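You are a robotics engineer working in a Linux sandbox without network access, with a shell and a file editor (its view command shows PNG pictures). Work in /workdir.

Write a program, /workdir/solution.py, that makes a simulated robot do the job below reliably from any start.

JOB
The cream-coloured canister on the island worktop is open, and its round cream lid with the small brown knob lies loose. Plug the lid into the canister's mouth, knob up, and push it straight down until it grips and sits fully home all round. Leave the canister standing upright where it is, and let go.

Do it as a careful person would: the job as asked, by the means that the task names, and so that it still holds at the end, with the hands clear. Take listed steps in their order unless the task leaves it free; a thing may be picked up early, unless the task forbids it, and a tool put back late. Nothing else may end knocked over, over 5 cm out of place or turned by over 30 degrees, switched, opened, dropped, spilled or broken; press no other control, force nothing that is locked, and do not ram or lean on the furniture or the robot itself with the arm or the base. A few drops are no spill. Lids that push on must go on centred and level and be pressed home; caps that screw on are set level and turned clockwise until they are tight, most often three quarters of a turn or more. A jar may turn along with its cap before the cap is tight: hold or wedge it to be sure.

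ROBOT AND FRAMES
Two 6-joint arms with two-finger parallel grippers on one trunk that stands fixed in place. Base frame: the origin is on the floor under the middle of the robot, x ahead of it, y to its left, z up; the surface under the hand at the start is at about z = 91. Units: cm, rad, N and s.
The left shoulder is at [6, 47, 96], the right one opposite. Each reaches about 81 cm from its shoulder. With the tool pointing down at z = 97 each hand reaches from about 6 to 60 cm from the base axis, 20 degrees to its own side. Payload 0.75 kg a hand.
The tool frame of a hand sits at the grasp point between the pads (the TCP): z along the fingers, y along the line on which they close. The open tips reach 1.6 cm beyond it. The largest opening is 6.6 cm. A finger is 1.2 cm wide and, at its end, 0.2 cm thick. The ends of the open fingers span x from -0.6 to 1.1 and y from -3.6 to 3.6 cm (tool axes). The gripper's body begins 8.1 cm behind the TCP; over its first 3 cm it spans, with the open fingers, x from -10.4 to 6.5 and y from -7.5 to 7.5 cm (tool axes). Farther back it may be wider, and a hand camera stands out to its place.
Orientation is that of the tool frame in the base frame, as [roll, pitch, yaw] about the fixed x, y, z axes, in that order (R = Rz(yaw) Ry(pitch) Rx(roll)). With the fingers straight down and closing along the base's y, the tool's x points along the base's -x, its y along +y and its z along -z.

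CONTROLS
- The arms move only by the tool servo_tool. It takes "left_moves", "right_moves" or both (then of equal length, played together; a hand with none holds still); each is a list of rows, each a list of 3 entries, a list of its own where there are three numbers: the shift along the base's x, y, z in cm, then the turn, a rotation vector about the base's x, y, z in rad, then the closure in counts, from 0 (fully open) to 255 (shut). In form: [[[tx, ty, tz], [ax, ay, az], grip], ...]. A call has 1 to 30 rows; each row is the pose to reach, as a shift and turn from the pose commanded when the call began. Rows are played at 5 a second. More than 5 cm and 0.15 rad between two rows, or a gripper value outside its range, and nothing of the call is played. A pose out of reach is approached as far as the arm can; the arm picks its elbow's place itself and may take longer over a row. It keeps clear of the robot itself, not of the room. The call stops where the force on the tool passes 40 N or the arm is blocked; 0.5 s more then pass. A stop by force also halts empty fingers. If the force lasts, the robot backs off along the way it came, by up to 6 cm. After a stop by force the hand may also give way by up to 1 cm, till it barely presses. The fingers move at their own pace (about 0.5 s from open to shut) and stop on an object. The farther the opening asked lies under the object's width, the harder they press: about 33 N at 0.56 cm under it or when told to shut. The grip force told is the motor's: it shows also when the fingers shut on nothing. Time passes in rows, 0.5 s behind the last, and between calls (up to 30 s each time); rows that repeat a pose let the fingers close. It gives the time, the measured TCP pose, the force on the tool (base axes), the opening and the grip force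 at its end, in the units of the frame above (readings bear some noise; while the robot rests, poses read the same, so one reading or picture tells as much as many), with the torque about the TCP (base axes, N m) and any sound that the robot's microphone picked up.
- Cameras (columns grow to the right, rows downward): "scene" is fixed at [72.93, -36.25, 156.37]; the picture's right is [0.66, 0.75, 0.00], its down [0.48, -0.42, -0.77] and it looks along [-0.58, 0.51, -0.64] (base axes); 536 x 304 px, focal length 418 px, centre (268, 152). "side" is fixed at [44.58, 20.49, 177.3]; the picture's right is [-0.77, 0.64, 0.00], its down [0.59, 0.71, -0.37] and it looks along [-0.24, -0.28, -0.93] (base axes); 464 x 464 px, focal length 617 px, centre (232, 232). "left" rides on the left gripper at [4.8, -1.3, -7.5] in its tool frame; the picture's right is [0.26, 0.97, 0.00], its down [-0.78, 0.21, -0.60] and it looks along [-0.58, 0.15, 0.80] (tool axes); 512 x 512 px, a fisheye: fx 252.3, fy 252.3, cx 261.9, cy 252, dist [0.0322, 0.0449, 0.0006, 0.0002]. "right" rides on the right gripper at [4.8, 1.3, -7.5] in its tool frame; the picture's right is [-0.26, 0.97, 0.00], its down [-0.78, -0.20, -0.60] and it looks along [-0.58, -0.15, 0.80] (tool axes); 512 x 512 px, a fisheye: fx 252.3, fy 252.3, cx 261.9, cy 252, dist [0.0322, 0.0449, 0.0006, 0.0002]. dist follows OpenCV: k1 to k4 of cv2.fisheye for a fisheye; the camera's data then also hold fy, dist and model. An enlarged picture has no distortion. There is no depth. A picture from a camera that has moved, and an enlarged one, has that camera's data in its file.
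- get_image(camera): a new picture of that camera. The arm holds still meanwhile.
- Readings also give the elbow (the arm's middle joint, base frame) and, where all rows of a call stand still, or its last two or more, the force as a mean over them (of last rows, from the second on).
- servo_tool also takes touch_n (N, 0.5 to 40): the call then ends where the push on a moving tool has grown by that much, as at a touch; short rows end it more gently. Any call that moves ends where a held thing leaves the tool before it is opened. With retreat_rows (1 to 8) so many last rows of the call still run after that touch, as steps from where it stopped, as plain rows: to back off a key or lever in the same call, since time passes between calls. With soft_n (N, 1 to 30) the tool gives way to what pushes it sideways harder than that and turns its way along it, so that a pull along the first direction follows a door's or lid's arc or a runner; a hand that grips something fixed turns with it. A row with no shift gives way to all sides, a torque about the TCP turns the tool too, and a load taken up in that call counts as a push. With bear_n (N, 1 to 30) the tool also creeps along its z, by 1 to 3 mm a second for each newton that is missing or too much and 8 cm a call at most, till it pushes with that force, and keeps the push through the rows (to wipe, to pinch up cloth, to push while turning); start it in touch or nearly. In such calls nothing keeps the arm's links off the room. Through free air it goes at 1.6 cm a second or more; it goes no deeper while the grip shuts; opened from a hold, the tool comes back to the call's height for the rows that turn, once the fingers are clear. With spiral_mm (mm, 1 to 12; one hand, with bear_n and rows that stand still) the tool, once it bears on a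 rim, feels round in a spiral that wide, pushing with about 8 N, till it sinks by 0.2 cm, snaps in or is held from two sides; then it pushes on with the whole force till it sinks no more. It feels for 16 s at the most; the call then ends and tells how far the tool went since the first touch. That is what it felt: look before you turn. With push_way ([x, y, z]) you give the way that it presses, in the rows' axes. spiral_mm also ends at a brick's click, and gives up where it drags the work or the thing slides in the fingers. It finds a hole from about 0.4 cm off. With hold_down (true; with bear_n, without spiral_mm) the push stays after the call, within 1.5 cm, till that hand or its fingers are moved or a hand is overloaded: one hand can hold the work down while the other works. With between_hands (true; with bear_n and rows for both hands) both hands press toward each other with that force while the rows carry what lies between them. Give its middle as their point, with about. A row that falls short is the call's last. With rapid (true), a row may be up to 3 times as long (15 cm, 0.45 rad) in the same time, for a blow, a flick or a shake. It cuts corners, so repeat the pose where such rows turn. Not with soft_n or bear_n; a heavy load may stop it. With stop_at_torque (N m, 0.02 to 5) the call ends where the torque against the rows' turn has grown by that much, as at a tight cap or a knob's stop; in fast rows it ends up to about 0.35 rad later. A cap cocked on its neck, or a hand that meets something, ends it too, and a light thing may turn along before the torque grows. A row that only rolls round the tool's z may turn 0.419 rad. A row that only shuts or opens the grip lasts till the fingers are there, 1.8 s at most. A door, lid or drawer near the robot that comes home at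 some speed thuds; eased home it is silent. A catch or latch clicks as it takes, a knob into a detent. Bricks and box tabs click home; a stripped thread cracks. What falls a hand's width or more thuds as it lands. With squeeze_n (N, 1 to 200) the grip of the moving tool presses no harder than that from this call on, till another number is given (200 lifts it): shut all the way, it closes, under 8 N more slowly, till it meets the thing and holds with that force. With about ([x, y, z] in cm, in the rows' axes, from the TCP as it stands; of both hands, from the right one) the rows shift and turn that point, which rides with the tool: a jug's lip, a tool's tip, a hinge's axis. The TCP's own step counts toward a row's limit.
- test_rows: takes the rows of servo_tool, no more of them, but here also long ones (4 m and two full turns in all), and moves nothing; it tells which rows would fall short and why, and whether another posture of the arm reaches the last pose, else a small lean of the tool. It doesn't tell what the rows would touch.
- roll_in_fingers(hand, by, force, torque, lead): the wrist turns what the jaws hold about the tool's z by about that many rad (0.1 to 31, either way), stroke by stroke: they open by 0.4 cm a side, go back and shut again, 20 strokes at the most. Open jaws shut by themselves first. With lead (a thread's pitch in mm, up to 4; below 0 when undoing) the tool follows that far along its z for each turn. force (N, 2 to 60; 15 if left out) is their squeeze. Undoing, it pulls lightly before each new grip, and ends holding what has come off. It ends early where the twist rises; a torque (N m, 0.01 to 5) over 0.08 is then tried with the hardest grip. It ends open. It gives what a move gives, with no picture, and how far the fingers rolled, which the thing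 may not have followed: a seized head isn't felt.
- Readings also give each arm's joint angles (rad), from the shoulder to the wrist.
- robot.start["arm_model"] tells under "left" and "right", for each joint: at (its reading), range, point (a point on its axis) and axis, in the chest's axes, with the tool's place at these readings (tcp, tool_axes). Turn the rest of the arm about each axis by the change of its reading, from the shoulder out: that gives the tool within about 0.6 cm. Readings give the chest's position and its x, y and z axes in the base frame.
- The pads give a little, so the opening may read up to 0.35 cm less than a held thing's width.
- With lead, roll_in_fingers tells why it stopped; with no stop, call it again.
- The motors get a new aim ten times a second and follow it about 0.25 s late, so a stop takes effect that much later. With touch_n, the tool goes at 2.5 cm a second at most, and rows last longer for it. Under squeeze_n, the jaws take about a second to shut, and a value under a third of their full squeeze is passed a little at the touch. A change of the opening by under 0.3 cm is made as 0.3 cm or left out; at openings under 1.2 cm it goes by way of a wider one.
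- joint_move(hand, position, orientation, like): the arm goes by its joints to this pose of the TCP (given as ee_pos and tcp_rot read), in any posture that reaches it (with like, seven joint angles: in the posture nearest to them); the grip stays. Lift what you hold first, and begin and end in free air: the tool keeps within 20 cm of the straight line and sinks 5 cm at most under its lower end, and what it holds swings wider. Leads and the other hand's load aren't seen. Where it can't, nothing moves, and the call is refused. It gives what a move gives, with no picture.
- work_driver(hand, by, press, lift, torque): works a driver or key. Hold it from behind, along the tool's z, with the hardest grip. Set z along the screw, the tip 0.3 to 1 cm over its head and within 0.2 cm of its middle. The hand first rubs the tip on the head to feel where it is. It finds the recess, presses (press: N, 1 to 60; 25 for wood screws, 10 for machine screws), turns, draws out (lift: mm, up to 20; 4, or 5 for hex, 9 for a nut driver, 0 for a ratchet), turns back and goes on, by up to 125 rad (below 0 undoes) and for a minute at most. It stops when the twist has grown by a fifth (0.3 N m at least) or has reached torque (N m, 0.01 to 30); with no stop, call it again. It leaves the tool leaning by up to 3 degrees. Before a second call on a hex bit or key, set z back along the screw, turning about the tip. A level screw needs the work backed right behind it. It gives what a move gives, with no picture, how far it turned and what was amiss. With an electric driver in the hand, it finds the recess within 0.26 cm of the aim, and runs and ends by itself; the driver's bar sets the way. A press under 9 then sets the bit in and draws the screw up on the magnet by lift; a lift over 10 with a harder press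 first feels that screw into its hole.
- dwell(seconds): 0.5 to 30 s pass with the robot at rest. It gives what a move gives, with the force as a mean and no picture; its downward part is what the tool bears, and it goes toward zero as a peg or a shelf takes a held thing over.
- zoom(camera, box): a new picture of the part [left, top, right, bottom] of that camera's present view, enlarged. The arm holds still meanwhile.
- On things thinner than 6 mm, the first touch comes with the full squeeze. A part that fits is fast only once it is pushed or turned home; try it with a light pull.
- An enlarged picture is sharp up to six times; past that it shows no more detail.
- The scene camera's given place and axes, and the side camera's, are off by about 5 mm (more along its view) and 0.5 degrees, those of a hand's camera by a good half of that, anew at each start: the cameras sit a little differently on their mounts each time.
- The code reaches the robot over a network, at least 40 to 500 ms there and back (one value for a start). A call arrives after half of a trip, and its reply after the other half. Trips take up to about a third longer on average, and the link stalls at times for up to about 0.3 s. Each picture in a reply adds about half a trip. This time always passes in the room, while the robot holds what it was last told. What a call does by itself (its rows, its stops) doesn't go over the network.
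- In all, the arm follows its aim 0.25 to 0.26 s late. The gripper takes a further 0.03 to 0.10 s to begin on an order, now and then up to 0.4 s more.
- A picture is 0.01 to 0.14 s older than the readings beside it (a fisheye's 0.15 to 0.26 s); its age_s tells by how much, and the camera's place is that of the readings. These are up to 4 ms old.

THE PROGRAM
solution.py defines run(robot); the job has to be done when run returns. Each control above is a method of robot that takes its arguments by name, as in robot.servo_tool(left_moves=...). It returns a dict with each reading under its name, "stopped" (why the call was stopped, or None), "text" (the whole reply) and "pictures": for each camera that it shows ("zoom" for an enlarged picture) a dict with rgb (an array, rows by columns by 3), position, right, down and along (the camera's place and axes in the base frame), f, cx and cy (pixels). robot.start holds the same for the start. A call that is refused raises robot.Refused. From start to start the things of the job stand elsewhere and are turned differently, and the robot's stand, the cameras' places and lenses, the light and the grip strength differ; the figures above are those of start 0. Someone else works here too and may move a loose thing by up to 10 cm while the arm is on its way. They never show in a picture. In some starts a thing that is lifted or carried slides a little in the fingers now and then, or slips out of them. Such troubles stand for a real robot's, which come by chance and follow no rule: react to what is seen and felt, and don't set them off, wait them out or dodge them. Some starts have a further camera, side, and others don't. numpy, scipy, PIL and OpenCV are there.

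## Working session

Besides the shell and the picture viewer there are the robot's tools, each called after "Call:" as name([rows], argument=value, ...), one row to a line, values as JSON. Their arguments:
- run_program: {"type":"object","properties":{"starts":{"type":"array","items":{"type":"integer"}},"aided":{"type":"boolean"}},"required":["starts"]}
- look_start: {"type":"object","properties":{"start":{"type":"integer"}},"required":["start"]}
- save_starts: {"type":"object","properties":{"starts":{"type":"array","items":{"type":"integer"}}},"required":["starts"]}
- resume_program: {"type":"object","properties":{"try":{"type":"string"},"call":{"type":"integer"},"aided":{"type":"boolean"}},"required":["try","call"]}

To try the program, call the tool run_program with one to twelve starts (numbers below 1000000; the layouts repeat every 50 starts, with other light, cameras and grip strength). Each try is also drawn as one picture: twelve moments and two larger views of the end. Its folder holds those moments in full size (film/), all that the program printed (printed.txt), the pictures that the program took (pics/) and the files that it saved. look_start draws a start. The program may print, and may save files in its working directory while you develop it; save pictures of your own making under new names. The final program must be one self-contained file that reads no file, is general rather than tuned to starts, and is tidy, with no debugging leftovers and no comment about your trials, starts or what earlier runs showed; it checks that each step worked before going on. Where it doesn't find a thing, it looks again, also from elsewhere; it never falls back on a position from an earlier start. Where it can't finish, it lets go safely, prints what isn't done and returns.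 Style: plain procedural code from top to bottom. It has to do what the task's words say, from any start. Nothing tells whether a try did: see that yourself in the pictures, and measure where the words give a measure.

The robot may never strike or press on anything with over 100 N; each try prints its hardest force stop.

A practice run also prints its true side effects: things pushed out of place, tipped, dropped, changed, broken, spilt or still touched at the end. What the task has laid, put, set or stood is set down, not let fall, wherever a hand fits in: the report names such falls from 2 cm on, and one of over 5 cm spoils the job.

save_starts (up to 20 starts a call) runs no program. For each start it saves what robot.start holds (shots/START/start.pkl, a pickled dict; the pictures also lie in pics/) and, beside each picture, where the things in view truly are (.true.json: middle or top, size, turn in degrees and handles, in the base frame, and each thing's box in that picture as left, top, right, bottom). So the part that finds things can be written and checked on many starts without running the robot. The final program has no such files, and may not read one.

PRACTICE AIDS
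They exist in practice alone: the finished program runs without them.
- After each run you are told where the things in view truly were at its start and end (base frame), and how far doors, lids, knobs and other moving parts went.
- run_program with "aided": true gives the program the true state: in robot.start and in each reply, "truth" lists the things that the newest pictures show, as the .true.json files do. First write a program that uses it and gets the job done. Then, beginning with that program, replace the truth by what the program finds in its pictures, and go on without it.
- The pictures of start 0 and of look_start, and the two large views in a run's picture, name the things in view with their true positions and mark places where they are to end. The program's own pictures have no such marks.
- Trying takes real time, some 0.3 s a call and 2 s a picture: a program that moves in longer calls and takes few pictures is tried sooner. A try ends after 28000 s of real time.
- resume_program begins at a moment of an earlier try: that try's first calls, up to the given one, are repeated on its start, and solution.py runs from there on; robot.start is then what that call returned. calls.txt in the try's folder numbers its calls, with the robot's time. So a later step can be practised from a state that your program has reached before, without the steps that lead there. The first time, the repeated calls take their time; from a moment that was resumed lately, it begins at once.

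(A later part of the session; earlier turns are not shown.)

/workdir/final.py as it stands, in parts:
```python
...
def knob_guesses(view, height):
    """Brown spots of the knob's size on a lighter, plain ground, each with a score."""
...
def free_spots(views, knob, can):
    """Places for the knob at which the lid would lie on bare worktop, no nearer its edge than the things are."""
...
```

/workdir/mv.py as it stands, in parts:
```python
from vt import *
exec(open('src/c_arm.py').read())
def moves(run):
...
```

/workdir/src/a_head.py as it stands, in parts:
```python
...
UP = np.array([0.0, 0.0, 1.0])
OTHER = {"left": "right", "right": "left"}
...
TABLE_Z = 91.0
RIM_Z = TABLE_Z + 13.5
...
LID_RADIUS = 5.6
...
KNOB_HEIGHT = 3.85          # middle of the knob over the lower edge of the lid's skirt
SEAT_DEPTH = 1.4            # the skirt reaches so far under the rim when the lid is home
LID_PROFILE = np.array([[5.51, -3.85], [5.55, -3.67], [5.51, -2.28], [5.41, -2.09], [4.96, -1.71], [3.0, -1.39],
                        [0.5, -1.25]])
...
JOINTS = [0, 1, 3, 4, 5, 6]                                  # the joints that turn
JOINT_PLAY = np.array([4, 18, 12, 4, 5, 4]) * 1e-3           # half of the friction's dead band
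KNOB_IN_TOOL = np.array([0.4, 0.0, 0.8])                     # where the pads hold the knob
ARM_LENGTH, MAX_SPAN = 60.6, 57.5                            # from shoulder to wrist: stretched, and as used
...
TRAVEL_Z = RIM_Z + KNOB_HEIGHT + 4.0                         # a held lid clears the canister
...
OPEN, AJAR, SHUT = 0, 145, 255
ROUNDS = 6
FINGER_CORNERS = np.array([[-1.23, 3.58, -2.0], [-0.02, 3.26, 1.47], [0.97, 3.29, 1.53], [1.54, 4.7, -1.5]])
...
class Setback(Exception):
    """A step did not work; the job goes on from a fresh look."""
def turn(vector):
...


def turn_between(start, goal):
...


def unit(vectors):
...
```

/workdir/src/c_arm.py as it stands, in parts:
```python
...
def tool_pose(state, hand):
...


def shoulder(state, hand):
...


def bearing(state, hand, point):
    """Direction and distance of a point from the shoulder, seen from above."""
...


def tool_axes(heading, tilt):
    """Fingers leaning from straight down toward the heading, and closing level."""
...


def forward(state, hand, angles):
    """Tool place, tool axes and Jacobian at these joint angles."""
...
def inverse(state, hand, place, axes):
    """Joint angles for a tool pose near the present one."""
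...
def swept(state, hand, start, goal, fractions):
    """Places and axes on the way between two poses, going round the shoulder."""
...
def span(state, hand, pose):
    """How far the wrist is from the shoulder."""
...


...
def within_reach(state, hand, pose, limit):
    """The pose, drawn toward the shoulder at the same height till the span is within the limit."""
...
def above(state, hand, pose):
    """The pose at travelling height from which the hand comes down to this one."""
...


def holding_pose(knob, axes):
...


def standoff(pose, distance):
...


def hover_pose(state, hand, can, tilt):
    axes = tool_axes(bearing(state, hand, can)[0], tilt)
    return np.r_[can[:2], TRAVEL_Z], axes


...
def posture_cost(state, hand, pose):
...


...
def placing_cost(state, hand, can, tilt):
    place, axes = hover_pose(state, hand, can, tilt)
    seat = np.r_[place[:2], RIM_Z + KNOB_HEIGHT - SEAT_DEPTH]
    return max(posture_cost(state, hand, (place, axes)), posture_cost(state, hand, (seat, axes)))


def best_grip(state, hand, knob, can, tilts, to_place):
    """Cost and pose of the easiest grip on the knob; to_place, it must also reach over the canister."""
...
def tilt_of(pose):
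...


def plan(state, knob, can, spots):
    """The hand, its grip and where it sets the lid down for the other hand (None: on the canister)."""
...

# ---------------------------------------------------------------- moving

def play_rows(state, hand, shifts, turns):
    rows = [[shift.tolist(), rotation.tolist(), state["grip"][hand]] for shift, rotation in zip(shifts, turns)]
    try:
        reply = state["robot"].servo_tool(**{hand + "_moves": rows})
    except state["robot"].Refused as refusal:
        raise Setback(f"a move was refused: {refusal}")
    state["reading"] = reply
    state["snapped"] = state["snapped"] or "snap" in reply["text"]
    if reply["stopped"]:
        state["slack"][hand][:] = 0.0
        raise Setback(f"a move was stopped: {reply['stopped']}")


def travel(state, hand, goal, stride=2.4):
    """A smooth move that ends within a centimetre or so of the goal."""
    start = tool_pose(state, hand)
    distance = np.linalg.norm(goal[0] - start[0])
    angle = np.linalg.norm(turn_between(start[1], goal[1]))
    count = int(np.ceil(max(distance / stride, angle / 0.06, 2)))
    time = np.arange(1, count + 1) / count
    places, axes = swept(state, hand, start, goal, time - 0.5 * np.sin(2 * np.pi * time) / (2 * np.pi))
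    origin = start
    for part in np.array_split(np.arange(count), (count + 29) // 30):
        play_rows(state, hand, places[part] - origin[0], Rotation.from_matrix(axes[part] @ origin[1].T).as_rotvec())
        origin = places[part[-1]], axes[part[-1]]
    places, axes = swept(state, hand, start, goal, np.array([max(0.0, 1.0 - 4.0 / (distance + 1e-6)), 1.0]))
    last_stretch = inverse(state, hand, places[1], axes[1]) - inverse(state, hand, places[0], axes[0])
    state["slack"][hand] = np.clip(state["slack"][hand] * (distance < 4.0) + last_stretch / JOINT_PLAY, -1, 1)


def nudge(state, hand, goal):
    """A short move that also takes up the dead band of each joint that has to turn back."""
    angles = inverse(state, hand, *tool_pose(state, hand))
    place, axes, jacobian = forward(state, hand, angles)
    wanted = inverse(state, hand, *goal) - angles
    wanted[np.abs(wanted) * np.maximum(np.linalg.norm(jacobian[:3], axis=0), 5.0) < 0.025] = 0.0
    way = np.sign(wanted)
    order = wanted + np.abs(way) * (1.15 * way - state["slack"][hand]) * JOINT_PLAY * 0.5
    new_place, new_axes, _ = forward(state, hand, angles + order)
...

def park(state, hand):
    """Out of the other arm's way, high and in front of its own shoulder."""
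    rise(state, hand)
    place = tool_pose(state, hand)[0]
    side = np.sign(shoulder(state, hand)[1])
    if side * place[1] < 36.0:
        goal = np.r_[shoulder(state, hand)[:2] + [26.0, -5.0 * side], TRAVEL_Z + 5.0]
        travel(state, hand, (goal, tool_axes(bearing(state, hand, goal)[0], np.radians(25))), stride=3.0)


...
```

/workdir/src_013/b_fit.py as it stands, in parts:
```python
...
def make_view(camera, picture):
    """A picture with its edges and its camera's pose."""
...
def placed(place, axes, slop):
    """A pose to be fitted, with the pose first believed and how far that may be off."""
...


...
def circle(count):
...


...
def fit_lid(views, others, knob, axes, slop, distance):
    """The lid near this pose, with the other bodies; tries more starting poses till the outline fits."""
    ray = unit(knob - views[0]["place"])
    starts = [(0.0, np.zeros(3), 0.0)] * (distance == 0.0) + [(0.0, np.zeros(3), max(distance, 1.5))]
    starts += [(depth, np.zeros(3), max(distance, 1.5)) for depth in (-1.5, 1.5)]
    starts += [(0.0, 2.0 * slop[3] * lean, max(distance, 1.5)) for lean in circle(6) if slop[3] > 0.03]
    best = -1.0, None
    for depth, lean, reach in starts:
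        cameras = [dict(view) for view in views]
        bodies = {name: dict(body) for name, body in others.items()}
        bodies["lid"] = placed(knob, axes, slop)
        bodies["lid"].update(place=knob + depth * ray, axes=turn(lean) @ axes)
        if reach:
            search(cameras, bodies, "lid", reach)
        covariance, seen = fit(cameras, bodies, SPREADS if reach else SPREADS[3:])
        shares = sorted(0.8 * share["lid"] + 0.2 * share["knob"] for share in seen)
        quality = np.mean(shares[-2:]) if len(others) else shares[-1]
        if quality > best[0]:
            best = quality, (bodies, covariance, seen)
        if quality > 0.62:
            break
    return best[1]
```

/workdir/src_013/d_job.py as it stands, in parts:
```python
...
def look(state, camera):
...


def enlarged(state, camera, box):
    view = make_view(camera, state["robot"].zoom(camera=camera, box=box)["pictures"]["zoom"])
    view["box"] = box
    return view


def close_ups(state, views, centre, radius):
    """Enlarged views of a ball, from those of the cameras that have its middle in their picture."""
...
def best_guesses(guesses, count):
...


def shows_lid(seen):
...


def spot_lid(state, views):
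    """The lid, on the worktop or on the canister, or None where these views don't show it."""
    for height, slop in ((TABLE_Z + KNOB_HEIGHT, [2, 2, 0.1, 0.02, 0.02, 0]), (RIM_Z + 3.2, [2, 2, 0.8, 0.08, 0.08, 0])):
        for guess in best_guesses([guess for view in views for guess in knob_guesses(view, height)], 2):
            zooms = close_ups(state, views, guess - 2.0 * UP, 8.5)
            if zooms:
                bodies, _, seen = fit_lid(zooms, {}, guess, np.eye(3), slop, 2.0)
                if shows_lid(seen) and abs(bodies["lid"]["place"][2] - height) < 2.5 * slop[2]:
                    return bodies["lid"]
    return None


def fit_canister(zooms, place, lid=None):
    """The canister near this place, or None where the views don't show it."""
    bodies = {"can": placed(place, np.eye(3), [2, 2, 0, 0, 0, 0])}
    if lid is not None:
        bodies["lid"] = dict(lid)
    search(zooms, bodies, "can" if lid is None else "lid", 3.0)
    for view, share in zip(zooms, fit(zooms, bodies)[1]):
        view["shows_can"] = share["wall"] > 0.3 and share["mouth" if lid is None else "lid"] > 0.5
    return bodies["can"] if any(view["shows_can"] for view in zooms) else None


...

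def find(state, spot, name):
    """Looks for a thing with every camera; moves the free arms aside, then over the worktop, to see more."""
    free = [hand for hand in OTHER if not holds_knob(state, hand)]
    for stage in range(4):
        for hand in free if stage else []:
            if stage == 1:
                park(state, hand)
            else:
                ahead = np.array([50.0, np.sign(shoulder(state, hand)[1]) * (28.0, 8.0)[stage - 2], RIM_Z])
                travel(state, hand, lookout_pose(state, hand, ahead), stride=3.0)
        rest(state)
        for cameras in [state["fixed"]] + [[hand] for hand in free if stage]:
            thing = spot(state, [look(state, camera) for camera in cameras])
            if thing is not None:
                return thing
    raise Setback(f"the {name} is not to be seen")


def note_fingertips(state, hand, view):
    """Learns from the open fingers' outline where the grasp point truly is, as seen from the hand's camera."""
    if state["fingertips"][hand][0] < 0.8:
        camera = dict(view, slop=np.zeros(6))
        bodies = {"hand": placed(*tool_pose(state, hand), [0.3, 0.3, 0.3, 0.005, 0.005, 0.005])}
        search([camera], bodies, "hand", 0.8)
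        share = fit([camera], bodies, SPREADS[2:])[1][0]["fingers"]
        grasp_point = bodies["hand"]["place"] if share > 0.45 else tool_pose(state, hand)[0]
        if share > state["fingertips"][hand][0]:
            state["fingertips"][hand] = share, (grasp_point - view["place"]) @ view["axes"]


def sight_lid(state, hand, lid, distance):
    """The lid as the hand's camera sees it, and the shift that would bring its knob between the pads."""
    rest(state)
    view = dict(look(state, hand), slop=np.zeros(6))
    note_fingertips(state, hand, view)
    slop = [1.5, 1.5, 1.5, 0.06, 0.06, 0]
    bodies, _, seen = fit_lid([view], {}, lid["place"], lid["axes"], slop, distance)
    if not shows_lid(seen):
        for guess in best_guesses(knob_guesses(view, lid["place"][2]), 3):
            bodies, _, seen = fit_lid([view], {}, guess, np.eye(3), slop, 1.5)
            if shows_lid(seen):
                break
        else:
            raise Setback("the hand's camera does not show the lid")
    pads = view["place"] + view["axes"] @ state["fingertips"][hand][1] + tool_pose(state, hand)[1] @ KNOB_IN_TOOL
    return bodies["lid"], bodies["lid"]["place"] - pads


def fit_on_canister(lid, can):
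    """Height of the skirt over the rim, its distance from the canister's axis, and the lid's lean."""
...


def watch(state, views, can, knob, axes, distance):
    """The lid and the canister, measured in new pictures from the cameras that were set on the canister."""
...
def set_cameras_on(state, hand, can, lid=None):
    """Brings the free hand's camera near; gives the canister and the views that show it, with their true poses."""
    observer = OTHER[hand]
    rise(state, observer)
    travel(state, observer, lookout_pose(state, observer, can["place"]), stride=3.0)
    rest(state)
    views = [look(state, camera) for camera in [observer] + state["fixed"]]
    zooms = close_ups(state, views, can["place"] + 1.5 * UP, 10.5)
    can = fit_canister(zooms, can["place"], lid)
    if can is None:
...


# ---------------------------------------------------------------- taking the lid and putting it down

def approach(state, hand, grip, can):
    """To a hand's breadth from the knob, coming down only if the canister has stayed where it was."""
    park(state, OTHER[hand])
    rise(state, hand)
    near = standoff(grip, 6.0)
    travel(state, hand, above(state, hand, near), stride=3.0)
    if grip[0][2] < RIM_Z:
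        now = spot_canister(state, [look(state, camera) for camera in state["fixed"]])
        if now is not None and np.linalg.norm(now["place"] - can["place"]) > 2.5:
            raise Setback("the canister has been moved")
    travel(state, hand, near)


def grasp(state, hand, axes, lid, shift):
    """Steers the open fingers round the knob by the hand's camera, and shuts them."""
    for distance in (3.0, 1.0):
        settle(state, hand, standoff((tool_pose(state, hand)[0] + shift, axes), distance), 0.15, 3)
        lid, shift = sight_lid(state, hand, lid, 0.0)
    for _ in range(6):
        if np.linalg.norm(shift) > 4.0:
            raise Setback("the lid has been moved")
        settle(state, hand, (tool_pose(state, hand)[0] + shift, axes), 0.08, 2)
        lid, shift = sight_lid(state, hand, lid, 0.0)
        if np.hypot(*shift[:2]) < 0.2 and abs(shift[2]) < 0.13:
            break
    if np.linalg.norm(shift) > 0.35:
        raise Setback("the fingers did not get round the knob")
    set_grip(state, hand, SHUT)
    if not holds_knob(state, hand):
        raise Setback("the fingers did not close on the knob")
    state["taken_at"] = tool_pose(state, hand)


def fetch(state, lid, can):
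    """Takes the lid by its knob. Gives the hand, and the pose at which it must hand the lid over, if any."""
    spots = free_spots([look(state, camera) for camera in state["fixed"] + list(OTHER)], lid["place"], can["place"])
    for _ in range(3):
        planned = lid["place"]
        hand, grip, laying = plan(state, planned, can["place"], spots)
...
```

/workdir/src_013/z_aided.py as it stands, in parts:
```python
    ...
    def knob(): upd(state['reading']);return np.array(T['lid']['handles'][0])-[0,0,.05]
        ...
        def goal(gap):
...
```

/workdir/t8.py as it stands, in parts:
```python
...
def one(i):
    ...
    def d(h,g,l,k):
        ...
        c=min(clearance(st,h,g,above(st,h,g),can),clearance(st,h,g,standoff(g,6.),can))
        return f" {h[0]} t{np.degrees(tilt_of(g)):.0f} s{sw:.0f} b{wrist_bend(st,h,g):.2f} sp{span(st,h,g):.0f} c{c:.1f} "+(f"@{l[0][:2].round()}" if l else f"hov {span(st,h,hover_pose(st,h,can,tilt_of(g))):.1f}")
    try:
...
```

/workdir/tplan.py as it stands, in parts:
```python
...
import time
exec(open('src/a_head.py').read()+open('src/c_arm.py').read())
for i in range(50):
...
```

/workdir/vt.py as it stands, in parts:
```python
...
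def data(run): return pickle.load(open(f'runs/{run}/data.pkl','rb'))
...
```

```bash
cd /workdir && python3 - <<'E'
p='src/c_arm.py';s=open(p).read()
i=s.index('# ---------------------------------------------------------------- moving')
s=s[:i]+'''# ---------------------------------------------------------------- moving

def joint_angles(state, hand):
    return inverse(state, hand, *tool_pose(state, hand))


def play_rows(state, hand, shifts, turns):
    rows = [[shift.tolist(), rotation.tolist(), state["grip"][hand]] for shift, rotation in zip(shifts, turns)]
    try:
        reply = state["robot"].servo_tool(**{hand + "_moves": rows})
    except state["robot"].Refused as refusal:
        raise Setback(f"a move was refused: {refusal}")
    state["reading"] = reply
    state["snapped"] = state["snapped"] or "snap" in reply["text"]
    if reply["stopped"]:
        state["aim"][hand] = joint_angles(state, hand)
        raise Setback(f"a move was stopped: {reply['stopped']}")


def travel(state, hand, goal, stride=2.4):
    """A smooth move that ends within a centimetre or so of the goal."""
    start = tool_pose(state, hand)
    distance = np.linalg.norm(goal[0] - start[0])
    angle = np.linalg.norm(turn_between(start[1], goal[1]))
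    count = int(np.ceil(max(distance / stride, angle / 0.06, 2)))
    time = np.arange(1, count + 1) / count
    places, axes = swept(state, hand, start, goal, time - 0.5 * np.sin(2 * np.pi * time) / (2 * np.pi))
    origin = start
    for part in np.array_split(np.arange(count), (count + 29) // 30):
        play_rows(state, hand, places[part] - origin[0], Rotation.from_matrix(axes[part] @ origin[1].T).as_rotvec())
        origin = places[part[-1]], axes[part[-1]]
    places, axes = swept(state, hand, start, goal, np.array([max(0.0, 1.0 - 6.0 / (distance + 1e-6)), 1.0]))
    last_stretch = inverse(state, hand, places[1], axes[1]) - inverse(state, hand, places[0], axes[0])
    state["aim"][hand] = joint_angles(state, hand) + last_stretch


def nudge(state, hand, goal):
    """A short move that also takes up the dead band of each joint that has to turn back, and learns its width."""
    angles, play = joint_angles(state, hand), state["play"][hand]
    place, axes, jacobian = forward(state, hand, angles)
    lag = np.clip(state["aim"][hand] - angles, -play, play)
    wanted = inverse(state, hand, *goal) - angles
    effect = np.abs(wanted) * np.maximum(np.linalg.norm(jacobian[:3], axis=0), 5.0)
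    wanted[effect < np.where(wanted * lag < 0, 0.02 + 3.0 * play, 0.02)] = 0.0
    way = np.sign(wanted)
    order = wanted + np.abs(way) * (way * play - lag)
    new_place, new_axes, _ = forward(state, hand, angles + order)
    shift, rotation = new_place - place, turn_between(axes, new_axes)
    count = int(np.clip(np.ceil(max(np.linalg.norm(shift) / 0.8, np.linalg.norm(rotation) / 0.04)), 1, 30))
    fractions = np.arange(1, count + 1) / count
    play_rows(state, hand, np.outer(fractions, shift), np.outer(fractions, rotation))
    moved = joint_angles(state, hand) - angles
    overshoot = np.clip((moved - wanted) * way, -0.01, 0.02) * (way * lag < 0)
    state["play"][hand] = play = np.clip(play - 0.25 * overshoot, 0.4 * JOINT_PLAY, 1.6 * JOINT_PLAY)
    state["aim"][hand] = angles + np.where(np.abs(moved) > 0.004, moved + np.sign(moved) * play, lag + order)


def settle(state, hand, goal, tolerance, tries=6):
    """Nudges till the readings are at the goal, to the tolerance sideways and twice that in height."""
    for _ in range(tries):
        place, axes = tool_pose(state, hand)
        error = goal[0] - place
        if (np.hypot(*error[:2]) < tolerance and abs(error[2]) < 2 * tolerance
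                and np.linalg.norm(turn_between(axes, goal[1])) < 0.02):
            break
        nudge(state, hand, goal)


def set_grip(state, hand, grip):
    state["grip"][hand] = grip
    play_rows(state, hand, np.zeros((3, 3)), np.zeros((3, 3)))


def rest(state):
    """Lets the arms come to rest, so that pictures and readings agree."""
    state["reading"] = state["robot"].dwell(seconds=0.5)


def holds_knob(state, hand):
    return state["grip"][hand] == SHUT and 1.4 < state["reading"][hand + "_gripper_width"] < 2.5


def rise(state, hand):
    """Up to travelling height, unless the hand is there already."""
    pose = tool_pose(state, hand)
    if pose[0][2] < TRAVEL_Z - 1.5:
        travel(state, hand, above(state, hand, pose))
        settle(state, hand, above(state, hand, pose), 0.7, 2)
    if tool_pose(state, hand)[0][2] < TRAVEL_Z - 2.0:
        raise Setback("the hand did not rise clear of the canister")


def own_side(state, hand):
    return np.array([0.0, np.sign(shoulder(state, hand)[1]), 0.0])


def radial_pose(state, hand, place, tilt):
    """The pose at this place with the fingers leaning away from the shoulder."""
    return place, tool_axes(bearing(state, hand, place)[0], tilt)


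def park(state, hand):
    """Out of the other arm's way, high and on its own side; a held lid stays level and over the worktop."""
    rise(state, hand)
    pose, side = tool_pose(state, hand), own_side(state, hand)
    if pose[0] @ side < 34.0:
        if holds_knob(state, hand):
            travel(state, hand, radial_pose(state, hand, [pose[0][0], 0.0, TRAVEL_Z] + 36.0 * side, tilt_of(pose)))
        else:
            travel(state, hand, radial_pose(state, hand, [32.0, 0.0, TRAVEL_Z + 5.0] + 42.0 * side, 0.45), stride=3.0)


def lookout_pose(state, hand, point):
    """A pose from which the hand's camera looks down at the point, past the fingertips."""
    heading = bearing(state, hand, point)[0]
    axes = tool_axes(heading, np.radians(55))
    place = np.r_[point[:2] - 18.0 * np.array([np.cos(heading), np.sin(heading)]), RIM_Z + 15.0]
    return within_reach(state, hand, (place, axes), MAX_SPAN - 2.0)
'''
old=s[s.index('def radial_pose'):s.index('def park(')]
s=s.replace(old,'')
s=s.replace('''def hover_pose(state, hand, can, tilt):
    axes = tool_axes(bearing(state, hand, can)[0], tilt)
    return np.r_[can[:2], TRAVEL_Z], axes
''','''def pose_over(state, hand, point, tilt, height=TRAVEL_Z):
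    """The pose over a point with the fingers leaning away from the shoulder."""
    return np.r_[point[:2], height], tool_axes(bearing(state, hand, point)[0], tilt)
''')
s=s.replace('''    place, axes = hover_pose(state, hand, can, tilt)
    seat = np.r_[place[:2], RIM_Z + KNOB_HEIGHT - SEAT_DEPTH]
    return max(posture_cost(state, hand, (place, axes)), posture_cost(state, hand, (seat, axes)))
''','''    return max(posture_cost(state, hand, pose_over(state, hand, can, tilt, height)) for height in (HOME_Z, TRAVEL_Z))
''')
s=s.replace('''            travel(state, hand, radial_pose(state, hand, [pose[0][0], 0.0, TRAVEL_Z] + 36.0 * side, tilt_of(pose)))
''','''            travel(state, hand, pose_over(state, hand, [pose[0][0], 0.0, 0.0] + 36.0 * side, tilt_of(pose)))
''').replace('''            travel(state, hand, radial_pose(state, hand, [32.0, 0.0, TRAVEL_Z + 5.0] + 42.0 * side, 0.45), stride=3.0)
''','''            travel(state, hand, pose_over(state, hand, [32.0, 0.0, 0.0] + 42.0 * side, 0.45, TRAVEL_Z + 5.0), 3.0)
''')
open(p,'w').write(s)

p='src/a_head.py';s=open(p).read()
s=s.replace("np.array([4, 18, 12, 4, 5, 4]) * 1e-3           #","np.array([3, 19, 8, 1, 3, 1]) * 1e-3            #")
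s=s.replace("LID_PROFILE =","HOME_Z = RIM_Z + KNOB_HEIGHT - SEAT_DEPTH\nLID_PROFILE =",1).replace("ROUNDS = 6","ROUNDS = 10")
open(p,'w').write(s)

p='src/b_fit.py';s=open(p).read()
old=s[s.index('    ray = unit(knob - views[0]["place"])'):s.index('    best = -1.0, None')]
s=s.replace(old,'''    ray, still, reach = unit(knob - views[0]["place"]), np.zeros(3), max(distance, 1.5)
    starts = [(still, still, 0.0)] * (distance == 0.0) + [(depth * ray, still, reach) for depth in (0.0, -1.5, 1.5)]
    starts += [(distance * way, still, reach) for way in circle(6) if distance > 2.0]
    starts += [(still, 2.0 * slop[3] * way, reach) for way in circle(6) if slop[3] > 0.03]
''')
s=s.replace("for depth, lean, reach in starts:","for shift, lean, reach in starts:").replace("place=knob + depth * ray, axes","place=knob + shift, axes")
open(p,'w').write(s)

p='src/d_job.py';s=open(p).read()
s=s.replace('''def enlarged(state''','''def look_with(state, cameras):
    return [look(state, camera) for camera in cameras]


def enlarged(state''',1)
old=s[s.index('def spot_lid'):s.index('def fit_canister')]
s=s.replace(old,'''def spot_lid(state, views):
    """The lid, on the worktop or on the canister, or None where these views don't show it."""
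    for height, leeway, lean in ((TABLE_Z + KNOB_HEIGHT, 0.1, 0.02), (HOME_Z + 0.7, 0.8, 0.08)):
        for guess in best_guesses([guess for view in views for guess in knob_guesses(view, height)], 2):
            zooms = close_ups(state, views, guess - 2.0 * UP, 8.5)
            if zooms:
                bodies, _, seen = fit_lid(zooms, {}, guess, np.eye(3), [2, 2, leeway, lean, lean, 0], 2.0)
                if shows_lid(seen) and abs(bodies["lid"]["place"][2] - height) < 2.5 * leeway:
                    return bodies["lid"]
    return None


''')
old=s[s.index('def find('):s.index('def note_fingertips')]
s=s.replace(old,'''def find(state, spot, name):
    """Looks for a thing; where it is hidden, moves the arms aside, then free hands' cameras over the worktop."""
    free = [hand for hand in OTHER if not holds_knob(state, hand)]
    for stage in range(4):
        if stage == 1:
            for hand in sorted(OTHER, key=lambda hand: hand not in free):
                park(state, hand)
        for hand in free if stage > 1 else []:
            ahead = [50.0, 0.0, RIM_Z] + (28.0 if stage == 2 else 8.0) * own_side(state, hand)
            travel(state, hand, lookout_pose(state, hand, ahead), stride=3.0)
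        rest(state)
        for cameras in [state["fixed"]] + [[hand] for hand in free if stage]:
            thing = spot(state, look_with(state, cameras))
            if thing is not None:
                return thing
    raise Setback(f"the {name} is not to be seen")


def check_unmoved(state, spot, thing, name):
    now = spot(state, look_with(state, state["fixed"]))
    if now is not None and np.linalg.norm((now["place"] - thing["place"])[:2]) > 2.5:
        raise Setback(f"the {name} has been moved")


''')
s=s.replace('''    if not shows_lid(seen):
        for guess in best_guesses(knob_guesses(view, lid["place"][2]), 3):
            bodies, _, seen = fit_lid([view], {}, guess, np.eye(3), slop, 1.5)
            if shows_lid(seen):
                break
        else:
            raise Setback("the hand's camera does not show the lid")
''','''    if not shows_lid(seen) and seen[0]["lid"] < 0.55:
        raise Setback("the hand's camera does not show the lid")
    if np.linalg.norm(bodies["lid"]["place"] - lid["place"]) > 5.0:
        raise Setback("the lid has been moved")
''')
s=s.replace('''    views = [look(state, camera) for camera in [observer] + state["fixed"]]
    zooms = close_ups(state, views, can["place"] + 1.5 * UP, 10.5)
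''','''    zooms = close_ups(state, look_with(state, [observer] + state["fixed"]), can["place"] + 1.5 * UP, 10.5)
''')
i=s.index('# ---------------------------------------------------------------- taking the lid')
s=s[:i]+'''# ---------------------------------------------------------------- taking the lid and putting it down

def approach(state, hand, grip, lid, can):
    """To a hand's breadth from the knob, coming down only if the things have stayed where they were."""
    park(state, OTHER[hand])
    rise(state, hand)
    near = standoff(grip, 6.0)
    travel(state, hand, above(state, hand, near), stride=3.0)
    if lid["place"][2] < RIM_Z:
        check_unmoved(state, spot_lid, lid, "lid")
        check_unmoved(state, spot_canister, can, "canister")
    travel(state, hand, near)


def grasp(state, hand, axes, lid):
    """Steers the open fingers round the knob by the hand's camera, and shuts them."""
    lid, shift = sight_lid(state, hand, lid, 3.0)
    for distance in (3.0, 1.0):
        settle(state, hand, standoff((tool_pose(state, hand)[0] + shift, axes), distance), 0.15, 3)
        lid, shift = sight_lid(state, hand, lid, 0.0)
    for _ in range(8):
        if np.linalg.norm(shift) > 3.5:
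            raise Setback("the lid has been moved")
        settle(state, hand, (tool_pose(state, hand)[0] + shift, axes), 0.08, 2)
        lid, shift = sight_lid(state, hand, lid, 0.0)
        if np.hypot(*shift[:2]) < 0.2 and abs(shift[2]) < 0.15:
            break
    if np.linalg.norm(shift) > 0.35:
        raise Setback("the fingers did not get round the knob")
    state.update(taken_at=tool_pose(state, hand), snapped=False, attempts=0)
    set_grip(state, hand, SHUT)
    if not holds_knob(state, hand):
        raise Setback("the fingers did not close on the knob")


def room_near(state, lid_place, can):
    cameras = state["fixed"] + [hand for hand in OTHER if not holds_knob(state, hand)]
    return free_spots(look_with(state, cameras), lid_place, can["place"])


def fetch(state, lid, can):
    """Takes the lid by its knob. Gives the hand, and the pose at which it must lay the lid down, if any."""
    hand, grip, laying = plan(state, lid["place"], can["place"], room_near(state, lid["place"], can))
    approach(state, hand, grip, lid, can)
    grasp(state, hand, grip[1], lid)
    return hand, laying


def let_go(state, hand):
    """Opens a little and lifts the fingertips first, so that they can't drag the lid along."""
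    set_grip(state, hand, AJAR)
    place, axes = tool_pose(state, hand)
    settle(state, hand, (place + 0.8 * UP, axes), 0.2, 2)
    set_grip(state, hand, OPEN)
    travel(state, hand, standoff(tool_pose(state, hand), 7.0))


def lay_down(state, hand, goal):
    """Carries the lid to this pose, lowers it till the worktop takes it, and lets go."""
    (x, y, height), axes = goal
    if state["taken_at"][0][2] < RIM_Z:
        height = state["taken_at"][0][2]
    start = tool_pose(state, hand)
    if start[0][2] > height + 4.0:
        rise(state, hand)
        travel(state, hand, above(state, hand, goal))
    else:
        settle(state, hand, (np.r_[start[0][:2], height + 2.5], start[1]), 0.4, 2)
    travel(state, hand, (np.array([x, y, height + 2.5]), axes), stride=1.6)
    settle(state, hand, (np.array([x, y, height + 1.2]), axes), 0.3, 3)
    stalls = 0
    for _ in range(14):
        before = tool_pose(state, hand)[0][2]
        nudge(state, hand, (np.array([x, y, before - 0.35]), axes))
        stalls = stalls + 1 if before - tool_pose(state, hand)[0][2] < 0.12 else 0
        if stalls == 3:
            break
    let_go(state, hand)


def put_aside(state, hand):
    """Lays the lid on the nearest bare piece of worktop that the hand can reach well."""
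    can = find(state, spot_canister, "canister")
    near, tilt = state["taken_at"][0], tilt_of(state["taken_at"])
    best = np.inf, None
    for spot in room_near(state, near, can):
        cost, pose = best_grip(state, hand, spot, can["place"], [tilt], False)
        best = min(best, (cost + 0.1 * np.linalg.norm(spot - near), pose), key=lambda option: option[0])
    if best[1] is None:
        raise Setback("there is no room to lay the lid down")
    park(state, OTHER[hand])
    lay_down(state, hand, best[1])


# ---------------------------------------------------------------- putting the lid on

def carry_over(state, hand, can):
    """Waits beside the canister while the cameras are set on it, then holds the lid over its mouth."""
    tilt = tilt_of(state["taken_at"])
    beside = pose_over(state, hand, can["place"] + 13.0 * own_side(state, hand), tilt)
    travel(state, hand, beside)
    views, can = set_cameras_on(state, hand, can)
    settle(state, hand, beside, 0.6, 2)
    travel(state, hand, holding_pose(*pose_over(state, hand, can["place"], tilt)), stride=1.5)
    return views, can


def centred_pose(state, hand, lid, can, gap, level):
    """The tool's pose with the skirt over the mouth at this gap, and with the lid levelled if asked."""
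    place, axes = tool_pose(state, hand)
    skirt = lid["place"] - KNOB_HEIGHT * lid["axes"][:, 2]
    rotation = turn(np.cross(lid["axes"][:, 2], UP) * level)
    return can["place"] + gap * UP + rotation @ (place - skirt), rotation @ axes


def lower_onto_rim(state, hand, views, can):
    """Centres, levels and lowers the lid, a look before each step, till its skirt is round the rim."""
    place, axes = tool_pose(state, hand)
    lid, can = watch(state, views, can, place + axes @ KNOB_IN_TOOL, np.eye(3), 2.5)
    stalls = 0
    for _ in range(45):
        gap, offset, lean = fit_on_canister(lid, can)
        place, axes = tool_pose(state, hand)
        if not holds_knob(state, hand) or lean > 0.35:
            raise Setback("the lid has slipped in the fingers")
        if gap < -0.55 and offset < 0.4:
            return can
        if gap < 0.3 and (stalls >= 4 or offset > 0.3 or lean > 0.09):
            stalls = 0
            settle(state, hand, (place + 1.8 * UP, axes), 0.3, 3)
        elif gap < 0.3:
            nudge(state, hand, centred_pose(state, hand, lid, can, gap - 0.4, False))
            stalls += tool_pose(state, hand)[0][2] > place[2] - 0.15
        elif lean > 0.035 or offset > 0.1 + 0.25 * max(0.0, gap - 0.9):
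            safe = 0.6 + LID_RADIUS * lean + 0.5 * offset
            settle(state, hand, centred_pose(state, hand, lid, can, max(min(gap, 3.0), safe), lean > 0.02), 0.06, 3)
        else:
            lower = 0.55 * gap if gap > 1.1 else gap - 0.5
            nudge(state, hand, centred_pose(state, hand, lid, can, lower, gap > 1.5 and lean > 0.02))
        new_place, new_axes = tool_pose(state, hand)
        rotation = new_axes @ axes.T
        lid, can = watch(state, views, can, new_place + rotation @ (lid["place"] - place), rotation @ lid["axes"], 0.0)
    raise Setback("the lid did not go over the rim")


def press_home(state, hand):
    """Pushes straight down till the lid snaps home, and a little more; then takes the push off."""
    start, pushed, home = tool_pose(state, hand)[0], 0.0, False
    state["pressing"] = True
    while not home and pushed < 7.0 and np.linalg.norm(state["reading"][hand + "_ft_force"]) < 35.0:
        home = state["snapped"]
        drift = np.clip((start - tool_pose(state, hand)[0]) * [1, 1, 0], -0.15, 0.15)
        play_rows(state, hand, [drift - 0.5 * UP], np.zeros((1, 3)))
        pushed += 0.5
    play_rows(state, hand, np.outer(np.linspace(0.25, 1.0, 4), max(pushed - 0.5, 0.0) * UP), np.zeros((4, 3)))
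    state["aim"][hand] = joint_angles(state, hand)
    let_go(state, hand)
    state["pressing"] = False


def is_home(state, lid, can):
    gap, offset, lean = fit_on_canister(lid, can)
    return gap < (0.25 if state["snapped"] else 0.08) - SEAT_DEPTH and offset < 0.4 and lean < 0.04


# ---------------------------------------------------------------- the job

def free_the_hands(state):
    """Lets go unless a lid hangs loose in the fingers, and lifts both hands. Gives the hand with the lid, if any."""
    rest(state)
    for hand in OTHER:
        if state["grip"][hand] != OPEN and (state["pressing"] or state["snapped"] or not holds_knob(state, hand)):
            let_go(state, hand)
        rise(state, hand)
    state["pressing"] = False
    return next((hand for hand in OTHER if holds_knob(state, hand)), None)


def inspect_lid_on_canister(state, lid):
    """Measures a lid that lies on the canister from close by."""
    hand = min(OTHER, key=lambda hand: bearing(state, hand, lid["place"])[1])
    park(state, hand)
    views, can = set_cameras_on(state, hand, placed(np.r_[lid["place"][:2], RIM_Z], np.eye(3), []), lid)
    return watch(state, views, can, lid["place"], lid["axes"], 2.0)


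def work(state):
    """One round, from a fresh look at how things stand. Tells whether the lid is home at its end."""
    hand = free_the_hands(state)
    if hand is None:
        lid, entered = find(state, spot_lid, "lid"), False
        if lid["place"][2] < RIM_Z:
            can = find(state, spot_canister, "canister")
        else:
            lid, can = inspect_lid_on_canister(state, lid)
            if is_home(state, lid, can):
                return True
            gap, offset, lean = fit_on_canister(lid, can)
            entered = gap < -0.3 and offset < 0.4 and lean < 0.09
        hand, laying = fetch(state, lid, can)
        if entered:
            press_home(state, hand)
            return False
        if laying is not None:
            check_unmoved(state, spot_canister, can, "canister")
            lay_down(state, hand, laying)
            park(state, hand)
            return False
        rise(state, hand)
    can = find(state, spot_canister, "canister")
    state["attempts"] += 1
    reach = span(state, hand, pose_over(state, hand, can["place"], tilt_of(state["taken_at"])))
    if state["attempts"] > 2 or reach > MAX_SPAN + 0.7:
        put_aside(state, hand)
        return False
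    views, can = carry_over(state, hand, can)
    can = lower_onto_rim(state, hand, views, can)
    press_home(state, hand)
    return is_home(state, *watch(state, views, can, np.r_[can["place"][:2], HOME_Z], np.eye(3), 0.0))


def give_up(state):
    """Puts a held lid down, if need be where it was taken, and draws the hands back."""
    for put_down in (put_aside, lambda state, hand: lay_down(state, hand, state["taken_at"])):
        try:
            hand = free_the_hands(state)
            if hand is not None:
                put_down(state, hand)
            return
        except Setback as reason:
            print(f"While letting go: {reason}.")


def run(robot):
    state = {"robot": robot, "reading": robot.start, "model": robot.start["arm_model"],
             "chest": np.array(robot.start["chest position"]),
             "fixed": [camera for camera in robot.start["pictures"] if camera not in OTHER],
             "grip": dict.fromkeys(OTHER, OPEN), "play": dict.fromkeys(OTHER, JOINT_PLAY), "aim": {},
             "fingertips": dict.fromkeys(OTHER, (-1.0, None)),
             "taken_at": None, "attempts": 0, "pressing": False, "snapped": False}
    for hand in OTHER:
        state["aim"][hand] = joint_angles(state, hand)
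        note_fingertips(state, hand, make_view(hand, robot.start["pictures"][hand]))
    for _ in range(ROUNDS):
        try:
            if work(state):
                print("The lid is home on the canister.")
                return
        except Setback as reason:
            print(f"Starting over: {reason}.")
    give_up(state)
    print("Not done: the lid is not seen to be home on the canister.")
'''
open(p,'w').write(s)
E
sed -i "s/hover_pose(st,h,can/pose_over(st,h,can/" t8.py; sh build.sh; python3 -m pyflakes final.py 2>&1 | head
cat > t15.py <<'E'
from vt import *
D=data('013_start18')
for r in D['rec']:
    if r['kind']=='lid' and r['args'][3]==2.5:
        pv=r['views'][0];lens=dict(pv['lens'],rgb=cv2.imdecode(pv['lens']['rgb'],1))
        v=make_view(pv['camera'],lens);v.update({k:pv[k] for k in('place','axes','believed','slop')})
        t=time.time();b,_,s=fit_lid([v],{},*r['args'][:3],3.0)
        print(round(r['t']),r['args'][0].round(1),b['lid']['place'].round(1),round(s[0]['lid'],2),round(s[0]['knob'],2),'%.1fs'%(time.time()-t))
E
python3 t15.py
```

```text
1106 final.py
python3.13: No module named pyflakes
21 [54.5  6.8 94.8] [54.5  6.7 96. ] 0.88 0.88 0.2s
98 [46.   9.4 94.8] [48.1  7.4 93.7] 0.82 1.0 0.5s
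108 [48.1  7.4 94.8] [48.   7.3 93.4] 0.92 1.0 0.1s
134 [46.   9.4 94.8] [48.2  7.3 93.5] 0.6 1.0 0.4s
154 [46.   9.5 94.8] [48.2  7.4 93.6] 0.66 1.0 0.5s
165 [48.2  7.4 94.8] [48.   7.3 93.5] 0.63 1.0 0.1s
206 [46.1  8.5 94.8] [48.2  6.3 93.6] 0.61 1.0 0.4s
223 [48.2  6.3 94.8] [45.8  8.2 95.7] 0.81 0.94 1.2s
241 [46.   8.2 94.8] [48.   6.7 93.5] 0.64 0.99 0.5s
260 [46.1  8.5 94.8] [48.3  6.3 93.6] 0.65 1.0 0.4s
277 [48.3  6.3 94.8] [45.9  8.3 95.7] 0.8 0.89 1.1s
295 [46.2  7.9 94.8] [48.   6.6 93.5] 0.68 1.0 0.2s
```

```bash
cd /workdir && cat > sm.py <<'E'
import sys,glob,re
for d in sorted(glob.glob(f'runs/{sys.argv[1]}_start*'),key=lambda d:int(d.split('start')[1])):
    try: L=open(d+'/log.txt').read().splitlines()
    except Exception: print(d,'no log');continue
    o=[];ns=nw=0
    for l in L:
        w=l.split(' |')[0].split()
        if w[1]=='sight': ns+=1
        elif w[1]=='watch': nw+=1
        elif w[1] in('PLAN','SETBACK','HEARD','lay_down'):
            if ns or nw: o.append(f'[s{ns} w{nw}]');ns=nw=0
            o.append(w[0]+':'+(' '.join(w[2:4])+(' R' if w[4]!='None' else '') if w[1]=='PLAN' else 'laid' if w[1]=='lay_down' else ' '.join(w[1:])[:110].upper() if w[1]=='SETBACK' else w[2]))
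    print(d[5:],' '.join(o),'END',L[-1].split()[0],L[-1].split('|')[-1])
E
```

```text
(no output)
```

Call:
run_program(starts=[1,2,3,9,15,18,23,27,30,34,43,44], aided=true)

```text
start 1: the program ran to its end; ended at 87 s after 98 calls; force stops 0; side effects: none; picture: runs/014_start1/film.png
truly, at the start (base frame, cm): canister middle [40.6, -3.7, 97.7], turned -159.0 degrees; lid middle [40.0, 22.0, 93.2], turned 180.0 degrees; pinch bowl middle [45.0, -80.8, 93.1], turned -180.0 degrees; candied orange slice middle [65.0, 3.9, 97.1], turned 80.0 degrees
truly, at the end (base frame, cm): canister middle [40.5, -3.5, 97.7], turned -159.0 degrees; lid middle [40.5, -3.5, 105.3], turned -171.0 degrees; candied orange slice middle [65.0, 3.9, 97.1], turned 80.0 degrees; candied orange slice middle [66.0, -0.3, 96.3], turned -53.0 degrees; candied orange slice middle [66.2, 4.5, 96.4], turned 18.0 degrees; candied orange slice middle [70.0, 1.6, 95.6], turned -118.0 degrees; candied orange slice middle [70.0, -4.4, 96.1], turned -92.0 degrees; candied orange slice middle [71.9, 5.2, 95.6], turned 175.0 degrees; white plate middle [73.1, 1.3, 96.4], turned 180.0 degrees; candied orange slice middle [73.5, -0.6, 95.6], turned -26.0 degrees; candied orange slice middle [74.8, -5.4, 96.2], turned -161.0 degrees; candied orange slice middle [76.8, 7.5, 96.3], turned 110.0 degrees; candied orange slice middle [77.8, 2.4, 95.6], turned 41.0 degrees
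truly, parts that move: kitchen scale tare button slides from 0 (shut) to 2 (open) mm: -0 at the start, -0 to -0 on the way, -0 at the end
The lid is home on the canister.

start 2: the program ran to its end; ended at 118 s after 110 calls; force stops 0; side effects: none; picture: runs/014_start2/film.png
truly, at the start (base frame, cm): canister middle [44.9, -9.7, 97.7], turned 106.0 degrees; lid middle [55.0, 17.0, 93.2], turned 180.0 degrees
truly, at the end (base frame, cm): canister middle [44.9, -9.7, 97.7], turned 106.0 degrees; lid middle [44.9, -9.7, 105.3], turned -174.0 degrees
The lid is home on the canister.

start 3: the program ran to its end; ended at 114 s after 111 calls; force stops 0; side effects: none; picture: runs/014_start3/film.png
truly, at the start (base frame, cm): canister middle [39.1, -14.3, 97.7], turned 50.0 degrees; lid middle [45.0, 12.0, 93.2], turned 180.0 degrees
truly, at the end (base frame, cm): canister middle [39.1, -14.3, 97.7], turned 50.0 degrees; lid middle [39.1, -14.3, 105.3], turned -175.0 degrees; candied orange slice middle [70.0, -6.1, 97.1], turned 80.0 degrees; candied orange slice middle [71.0, -10.3, 96.3], turned -53.0 degrees; candied orange slice middle [71.2, -5.5, 96.4], turned 18.0 degrees; candied orange slice middle [75.0, -14.4, 96.1], turned -92.0 degrees
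truly, parts that move: kitchen scale tare button slides from 0 (shut) to 2 (open) mm: -0 at the start, -0 to -0 on the way, -0 at the end
The lid is home on the canister.

start 9: the program ran to its end; ended at 146 s after 161 calls; force stops 0; side effects: none; picture: runs/014_start9/film.png
truly, at the start (base frame, cm): canister middle [51.1, -6.5, 97.7], turned 180.0 degrees; lid middle [45.0, 17.0, 93.2], turned 180.0 degrees
truly, at the end (base frame, cm): canister middle [50.9, -6.6, 97.7], turned -180.0 degrees; lid middle [50.9, -6.6, 105.2], turned 153.0 degrees; candied orange slice middle [70.0, -1.1, 97.1], turned 80.0 degrees; candied orange slice middle [71.0, -5.3, 96.3], turned -53.0 degrees; candied orange slice middle [71.2, -0.5, 96.4], turned 18.0 degrees; candied orange slice middle [75.0, -9.4, 96.1], turned -92.0 degrees; candied orange slice middle [75.0, -3.4, 95.6], turned -118.0 degrees; candied orange slice middle [76.9, 0.2, 95.6], turned 175.0 degrees; white plate middle [78.1, -3.7, 96.4], turned 180.0 degrees; candied orange slice middle [78.5, -5.6, 95.6], turned -26.0 degrees; candied orange slice middle [79.8, -10.4, 96.2], turned -161.0 degrees; candied orange slice middle [82.8, -2.6, 95.6], turned 41.0 degrees; candied orange slice middle [81.8, 2.5, 96.3], turned 110.0 degrees
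truly, parts that move: kitchen scale tare button slides from 0 (shut) to 2 (open) mm: -0 at the start, -0 to -0 on the way, -0 at the end
The lid is home on the canister.

start 15: the program ran to its end; ended at 138 s after 119 calls; force stops 0; side effects: none; picture: runs/014_start15/film.png
truly, at the start (base frame, cm): canister middle [30.0, -20.1, 97.7], turned -81.0 degrees; kitchen scale tare button middle [58.9, 49.0, 92.9], slid to -0.0 (shut 0.0, open 0.2); wooden tray middle [39.8, 79.5, 94.1], turned -90.0 degrees; lid middle [40.0, 12.0, 93.2], turned 180.0 degrees; candied orange slice middle [66.0, -10.3, 96.3], turned -53.0 degrees; candied orange slice middle [65.0, -6.1, 97.1], turned 80.0 degrees
truly, at the end (base frame, cm): canister middle [29.9, -20.2, 97.7], turned -81.0 degrees; lid middle [29.9, -20.2, 105.3], turned -160.0 degrees
truly, parts that move: kitchen scale tare button slides from 0 (shut) to 2 (open) mm: -0 at the start, -0 to -0 on the way, -0 at the end
The lid is home on the canister.

start 18: the program ran to its end; ended at 214 s after 227 calls; force stops 0; side effects: none; picture: runs/014_start18/film.png
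truly, at the start (base frame, cm): canister middle [47.4, -9.3, 97.7], turned -140.0 degrees; lid middle [55.0, 7.0, 93.2], turned 180.0 degrees
truly, at the end (base frame, cm): canister middle [47.3, -9.3, 97.7], turned -140.0 degrees; lid middle [47.3, -9.3, 105.3], turned -160.0 degrees; candied orange slice middle [81.0, -15.3, 96.3], turned -53.0 degrees
truly, parts that move: kitchen scale tare button slides from 0 (shut) to 2 (open) mm: -0 at the start, -0 to -0 on the way, -0 at the end
Starting over: a move was stopped: stopped in row 7 (right hand): the held thing left the tool; the commanded pose is now the measured one.
The lid is home on the canister.

start 23: the program ran to its end; ended at 80 s after 104 calls; force stops 0; side effects: none; picture: runs/014_start23/film.png
truly, at the start (base frame, cm): canister middle [31.7, -9.3, 97.7], turned -72.0 degrees; lid middle [40.0, 12.0, 93.2], turned 180.0 degrees; candied orange slice middle [65.0, -6.1, 97.1], turned 80.0 degrees
truly, at the end (base frame, cm): canister middle [31.6, -9.1, 97.7], turned -72.0 degrees; lid middle [31.6, -9.1, 105.4], turned 177.0 degrees; candied orange slice middle [65.0, -6.1, 97.1], turned 80.0 degrees; candied orange slice middle [66.2, -5.5, 96.4], turned 18.0 degrees; candied orange slice middle [66.0, -10.3, 96.3], turned -53.0 degrees
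The lid is home on the canister.

start 27: the program ran to its end; ended at 153 s after 176 calls; force stops 0; side effects: none; picture: runs/014_start27/film.png
truly, at the start (base frame, cm): canister middle [41.8, -10.3, 97.7], turned -111.0 degrees; lid middle [45.0, 12.0, 93.2], turned 180.0 degrees
truly, at the end (base frame, cm): canister middle [41.5, -10.5, 97.7], turned -111.0 degrees; lid middle [41.5, -10.6, 105.2], turned 171.0 degrees; candied orange slice middle [70.0, -6.1, 97.1], turned 80.0 degrees; candied orange slice middle [71.0, -10.3, 96.3], turned -53.0 degrees; candied orange slice middle [71.2, -5.5, 96.4], turned 18.0 degrees; candied orange slice middle [75.0, -14.4, 96.1], turned -92.0 degrees; candied orange slice middle [75.0, -8.5, 95.6], turned -118.0 degrees; candied orange slice middle [76.9, -4.8, 95.6], turned 175.0 degrees; white plate middle [78.1, -8.7, 96.4], turned 180.0 degrees; candied orange slice middle [78.5, -10.6, 95.6], turned -26.0 degrees
truly, parts that move: kitchen scale tare button slides from 0 (shut) to 2 (open) mm: -0 at the start, -0 to -0 on the way, -0 at the end
The lid is home on the canister.

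start 30: the program ran to its end; ended at 111 s after 96 calls; force stops 0; side effects: none; picture: runs/014_start30/film.png
truly, at the start (base frame, cm): canister middle [39.4, -9.6, 97.7], turned 47.0 degrees; lid middle [45.0, 7.0, 93.2], turned 180.0 degrees
truly, at the end (base frame, cm): canister middle [39.4, -9.6, 97.7], turned 47.0 degrees; lid middle [39.4, -9.6, 105.3], turned -164.0 degrees; candied orange slice middle [70.0, -11.1, 97.1], turned 80.0 degrees; candied orange slice middle [71.2, -10.5, 96.4], turned 18.0 degrees; candied orange slice middle [71.0, -15.3, 96.3], turned -53.0 degrees; candied orange slice middle [75.0, -13.5, 95.6], turned -118.0 degrees; candied orange slice middle [76.9, -9.8, 95.6], turned 175.0 degrees
The lid is home on the canister.

start 34: the program ran to its end; ended at 125 s after 208 calls; force stops 0; side effects: none; picture: runs/014_start34/film.png
truly, at the start (base frame, cm): canister middle [61.2, -24.8, 97.7], turned 129.0 degrees; wooden tray middle [54.8, 74.5, 94.1], turned -90.0 degrees
truly, at the end (base frame, cm): canister middle [61.2, -24.8, 97.7], turned 129.0 degrees
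truly, parts that move: kitchen scale tare button slides from 0 (shut) to 2 (open) mm: -0 at the start, -0 to -0 on the way, -0 at the end
Starting over: a move was refused: row 12 steps farther than a row can; nothing moved.
Starting over: a move was refused: row 12 steps farther than a row can; nothing moved.
Starting over: a move was refused: row 12 steps farther than a row can; nothing moved.
Starting over: a move was refused: row 12 steps farther than a row can; nothing moved.
Starting over: a move was refused: row 12 steps farther than a row can; nothing moved.
Starting over: a move was refused: row 12 steps farther than a row can; nothing moved.
Starting over: a move was refused: row 12 steps farther than a row can; nothing moved.
Starting over: a move was refused: row 12 steps farther than a row can; nothing moved.
Starting over: a move was refused: row 12 steps farther than a row can; nothing moved.
Not done: the lid is not seen to be home on the canister.

start 43: the program ran to its end; ended at 106 s after 98 calls; force stops 0; side effects: none; picture: runs/014_start43/film.png
truly, at the start (base frame, cm): canister middle [45.3, -3.1, 97.7], turned -7.0 degrees; lid middle [45.0, 12.0, 93.2], turned 180.0 degrees
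truly, at the end (base frame, cm): canister middle [45.1, -3.0, 97.7], turned -7.0 degrees; lid middle [45.1, -3.0, 105.3], turned -162.0 degrees; candied orange slice middle [70.0, -6.1, 97.1], turned 80.0 degrees; candied orange slice middle [71.2, -5.5, 96.4], turned 18.0 degrees; candied orange slice middle [71.0, -10.3, 96.3], turned -53.0 degrees; candied orange slice middle [75.0, -8.5, 95.6], turned -118.0 degrees; candied orange slice middle [76.9, -4.8, 95.6], turned 175.0 degrees; candied orange slice middle [75.0, -14.4, 96.1], turned -92.0 degrees; white plate middle [78.1, -8.7, 96.4], turned 180.0 degrees; candied orange slice middle [78.5, -10.6, 95.6], turned -26.0 degrees; candied orange slice middle [81.8, -2.6, 96.3], turned 110.0 degrees
The lid is home on the canister.

start 44: the program ran to its end; ended at 78 s after 97 calls; force stops 0; side effects: none; picture: runs/014_start44/film.png
truly, at the start (base frame, cm): canister middle [41.2, 3.4, 97.7], turned -99.0 degrees; lid middle [50.0, 17.0, 93.2], turned 180.0 degrees
truly, at the end (base frame, cm): canister middle [41.0, 3.5, 97.7], turned -99.0 degrees; lid middle [41.0, 3.5, 105.2], turned 163.0 degrees; candied orange slice middle [75.0, -1.1, 97.1], turned 80.0 degrees; candied orange slice middle [76.2, -0.5, 96.4], turned 18.0 degrees; candied orange slice middle [76.0, -5.3, 96.3], turned -53.0 degrees
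The lid is home on the canister.
```

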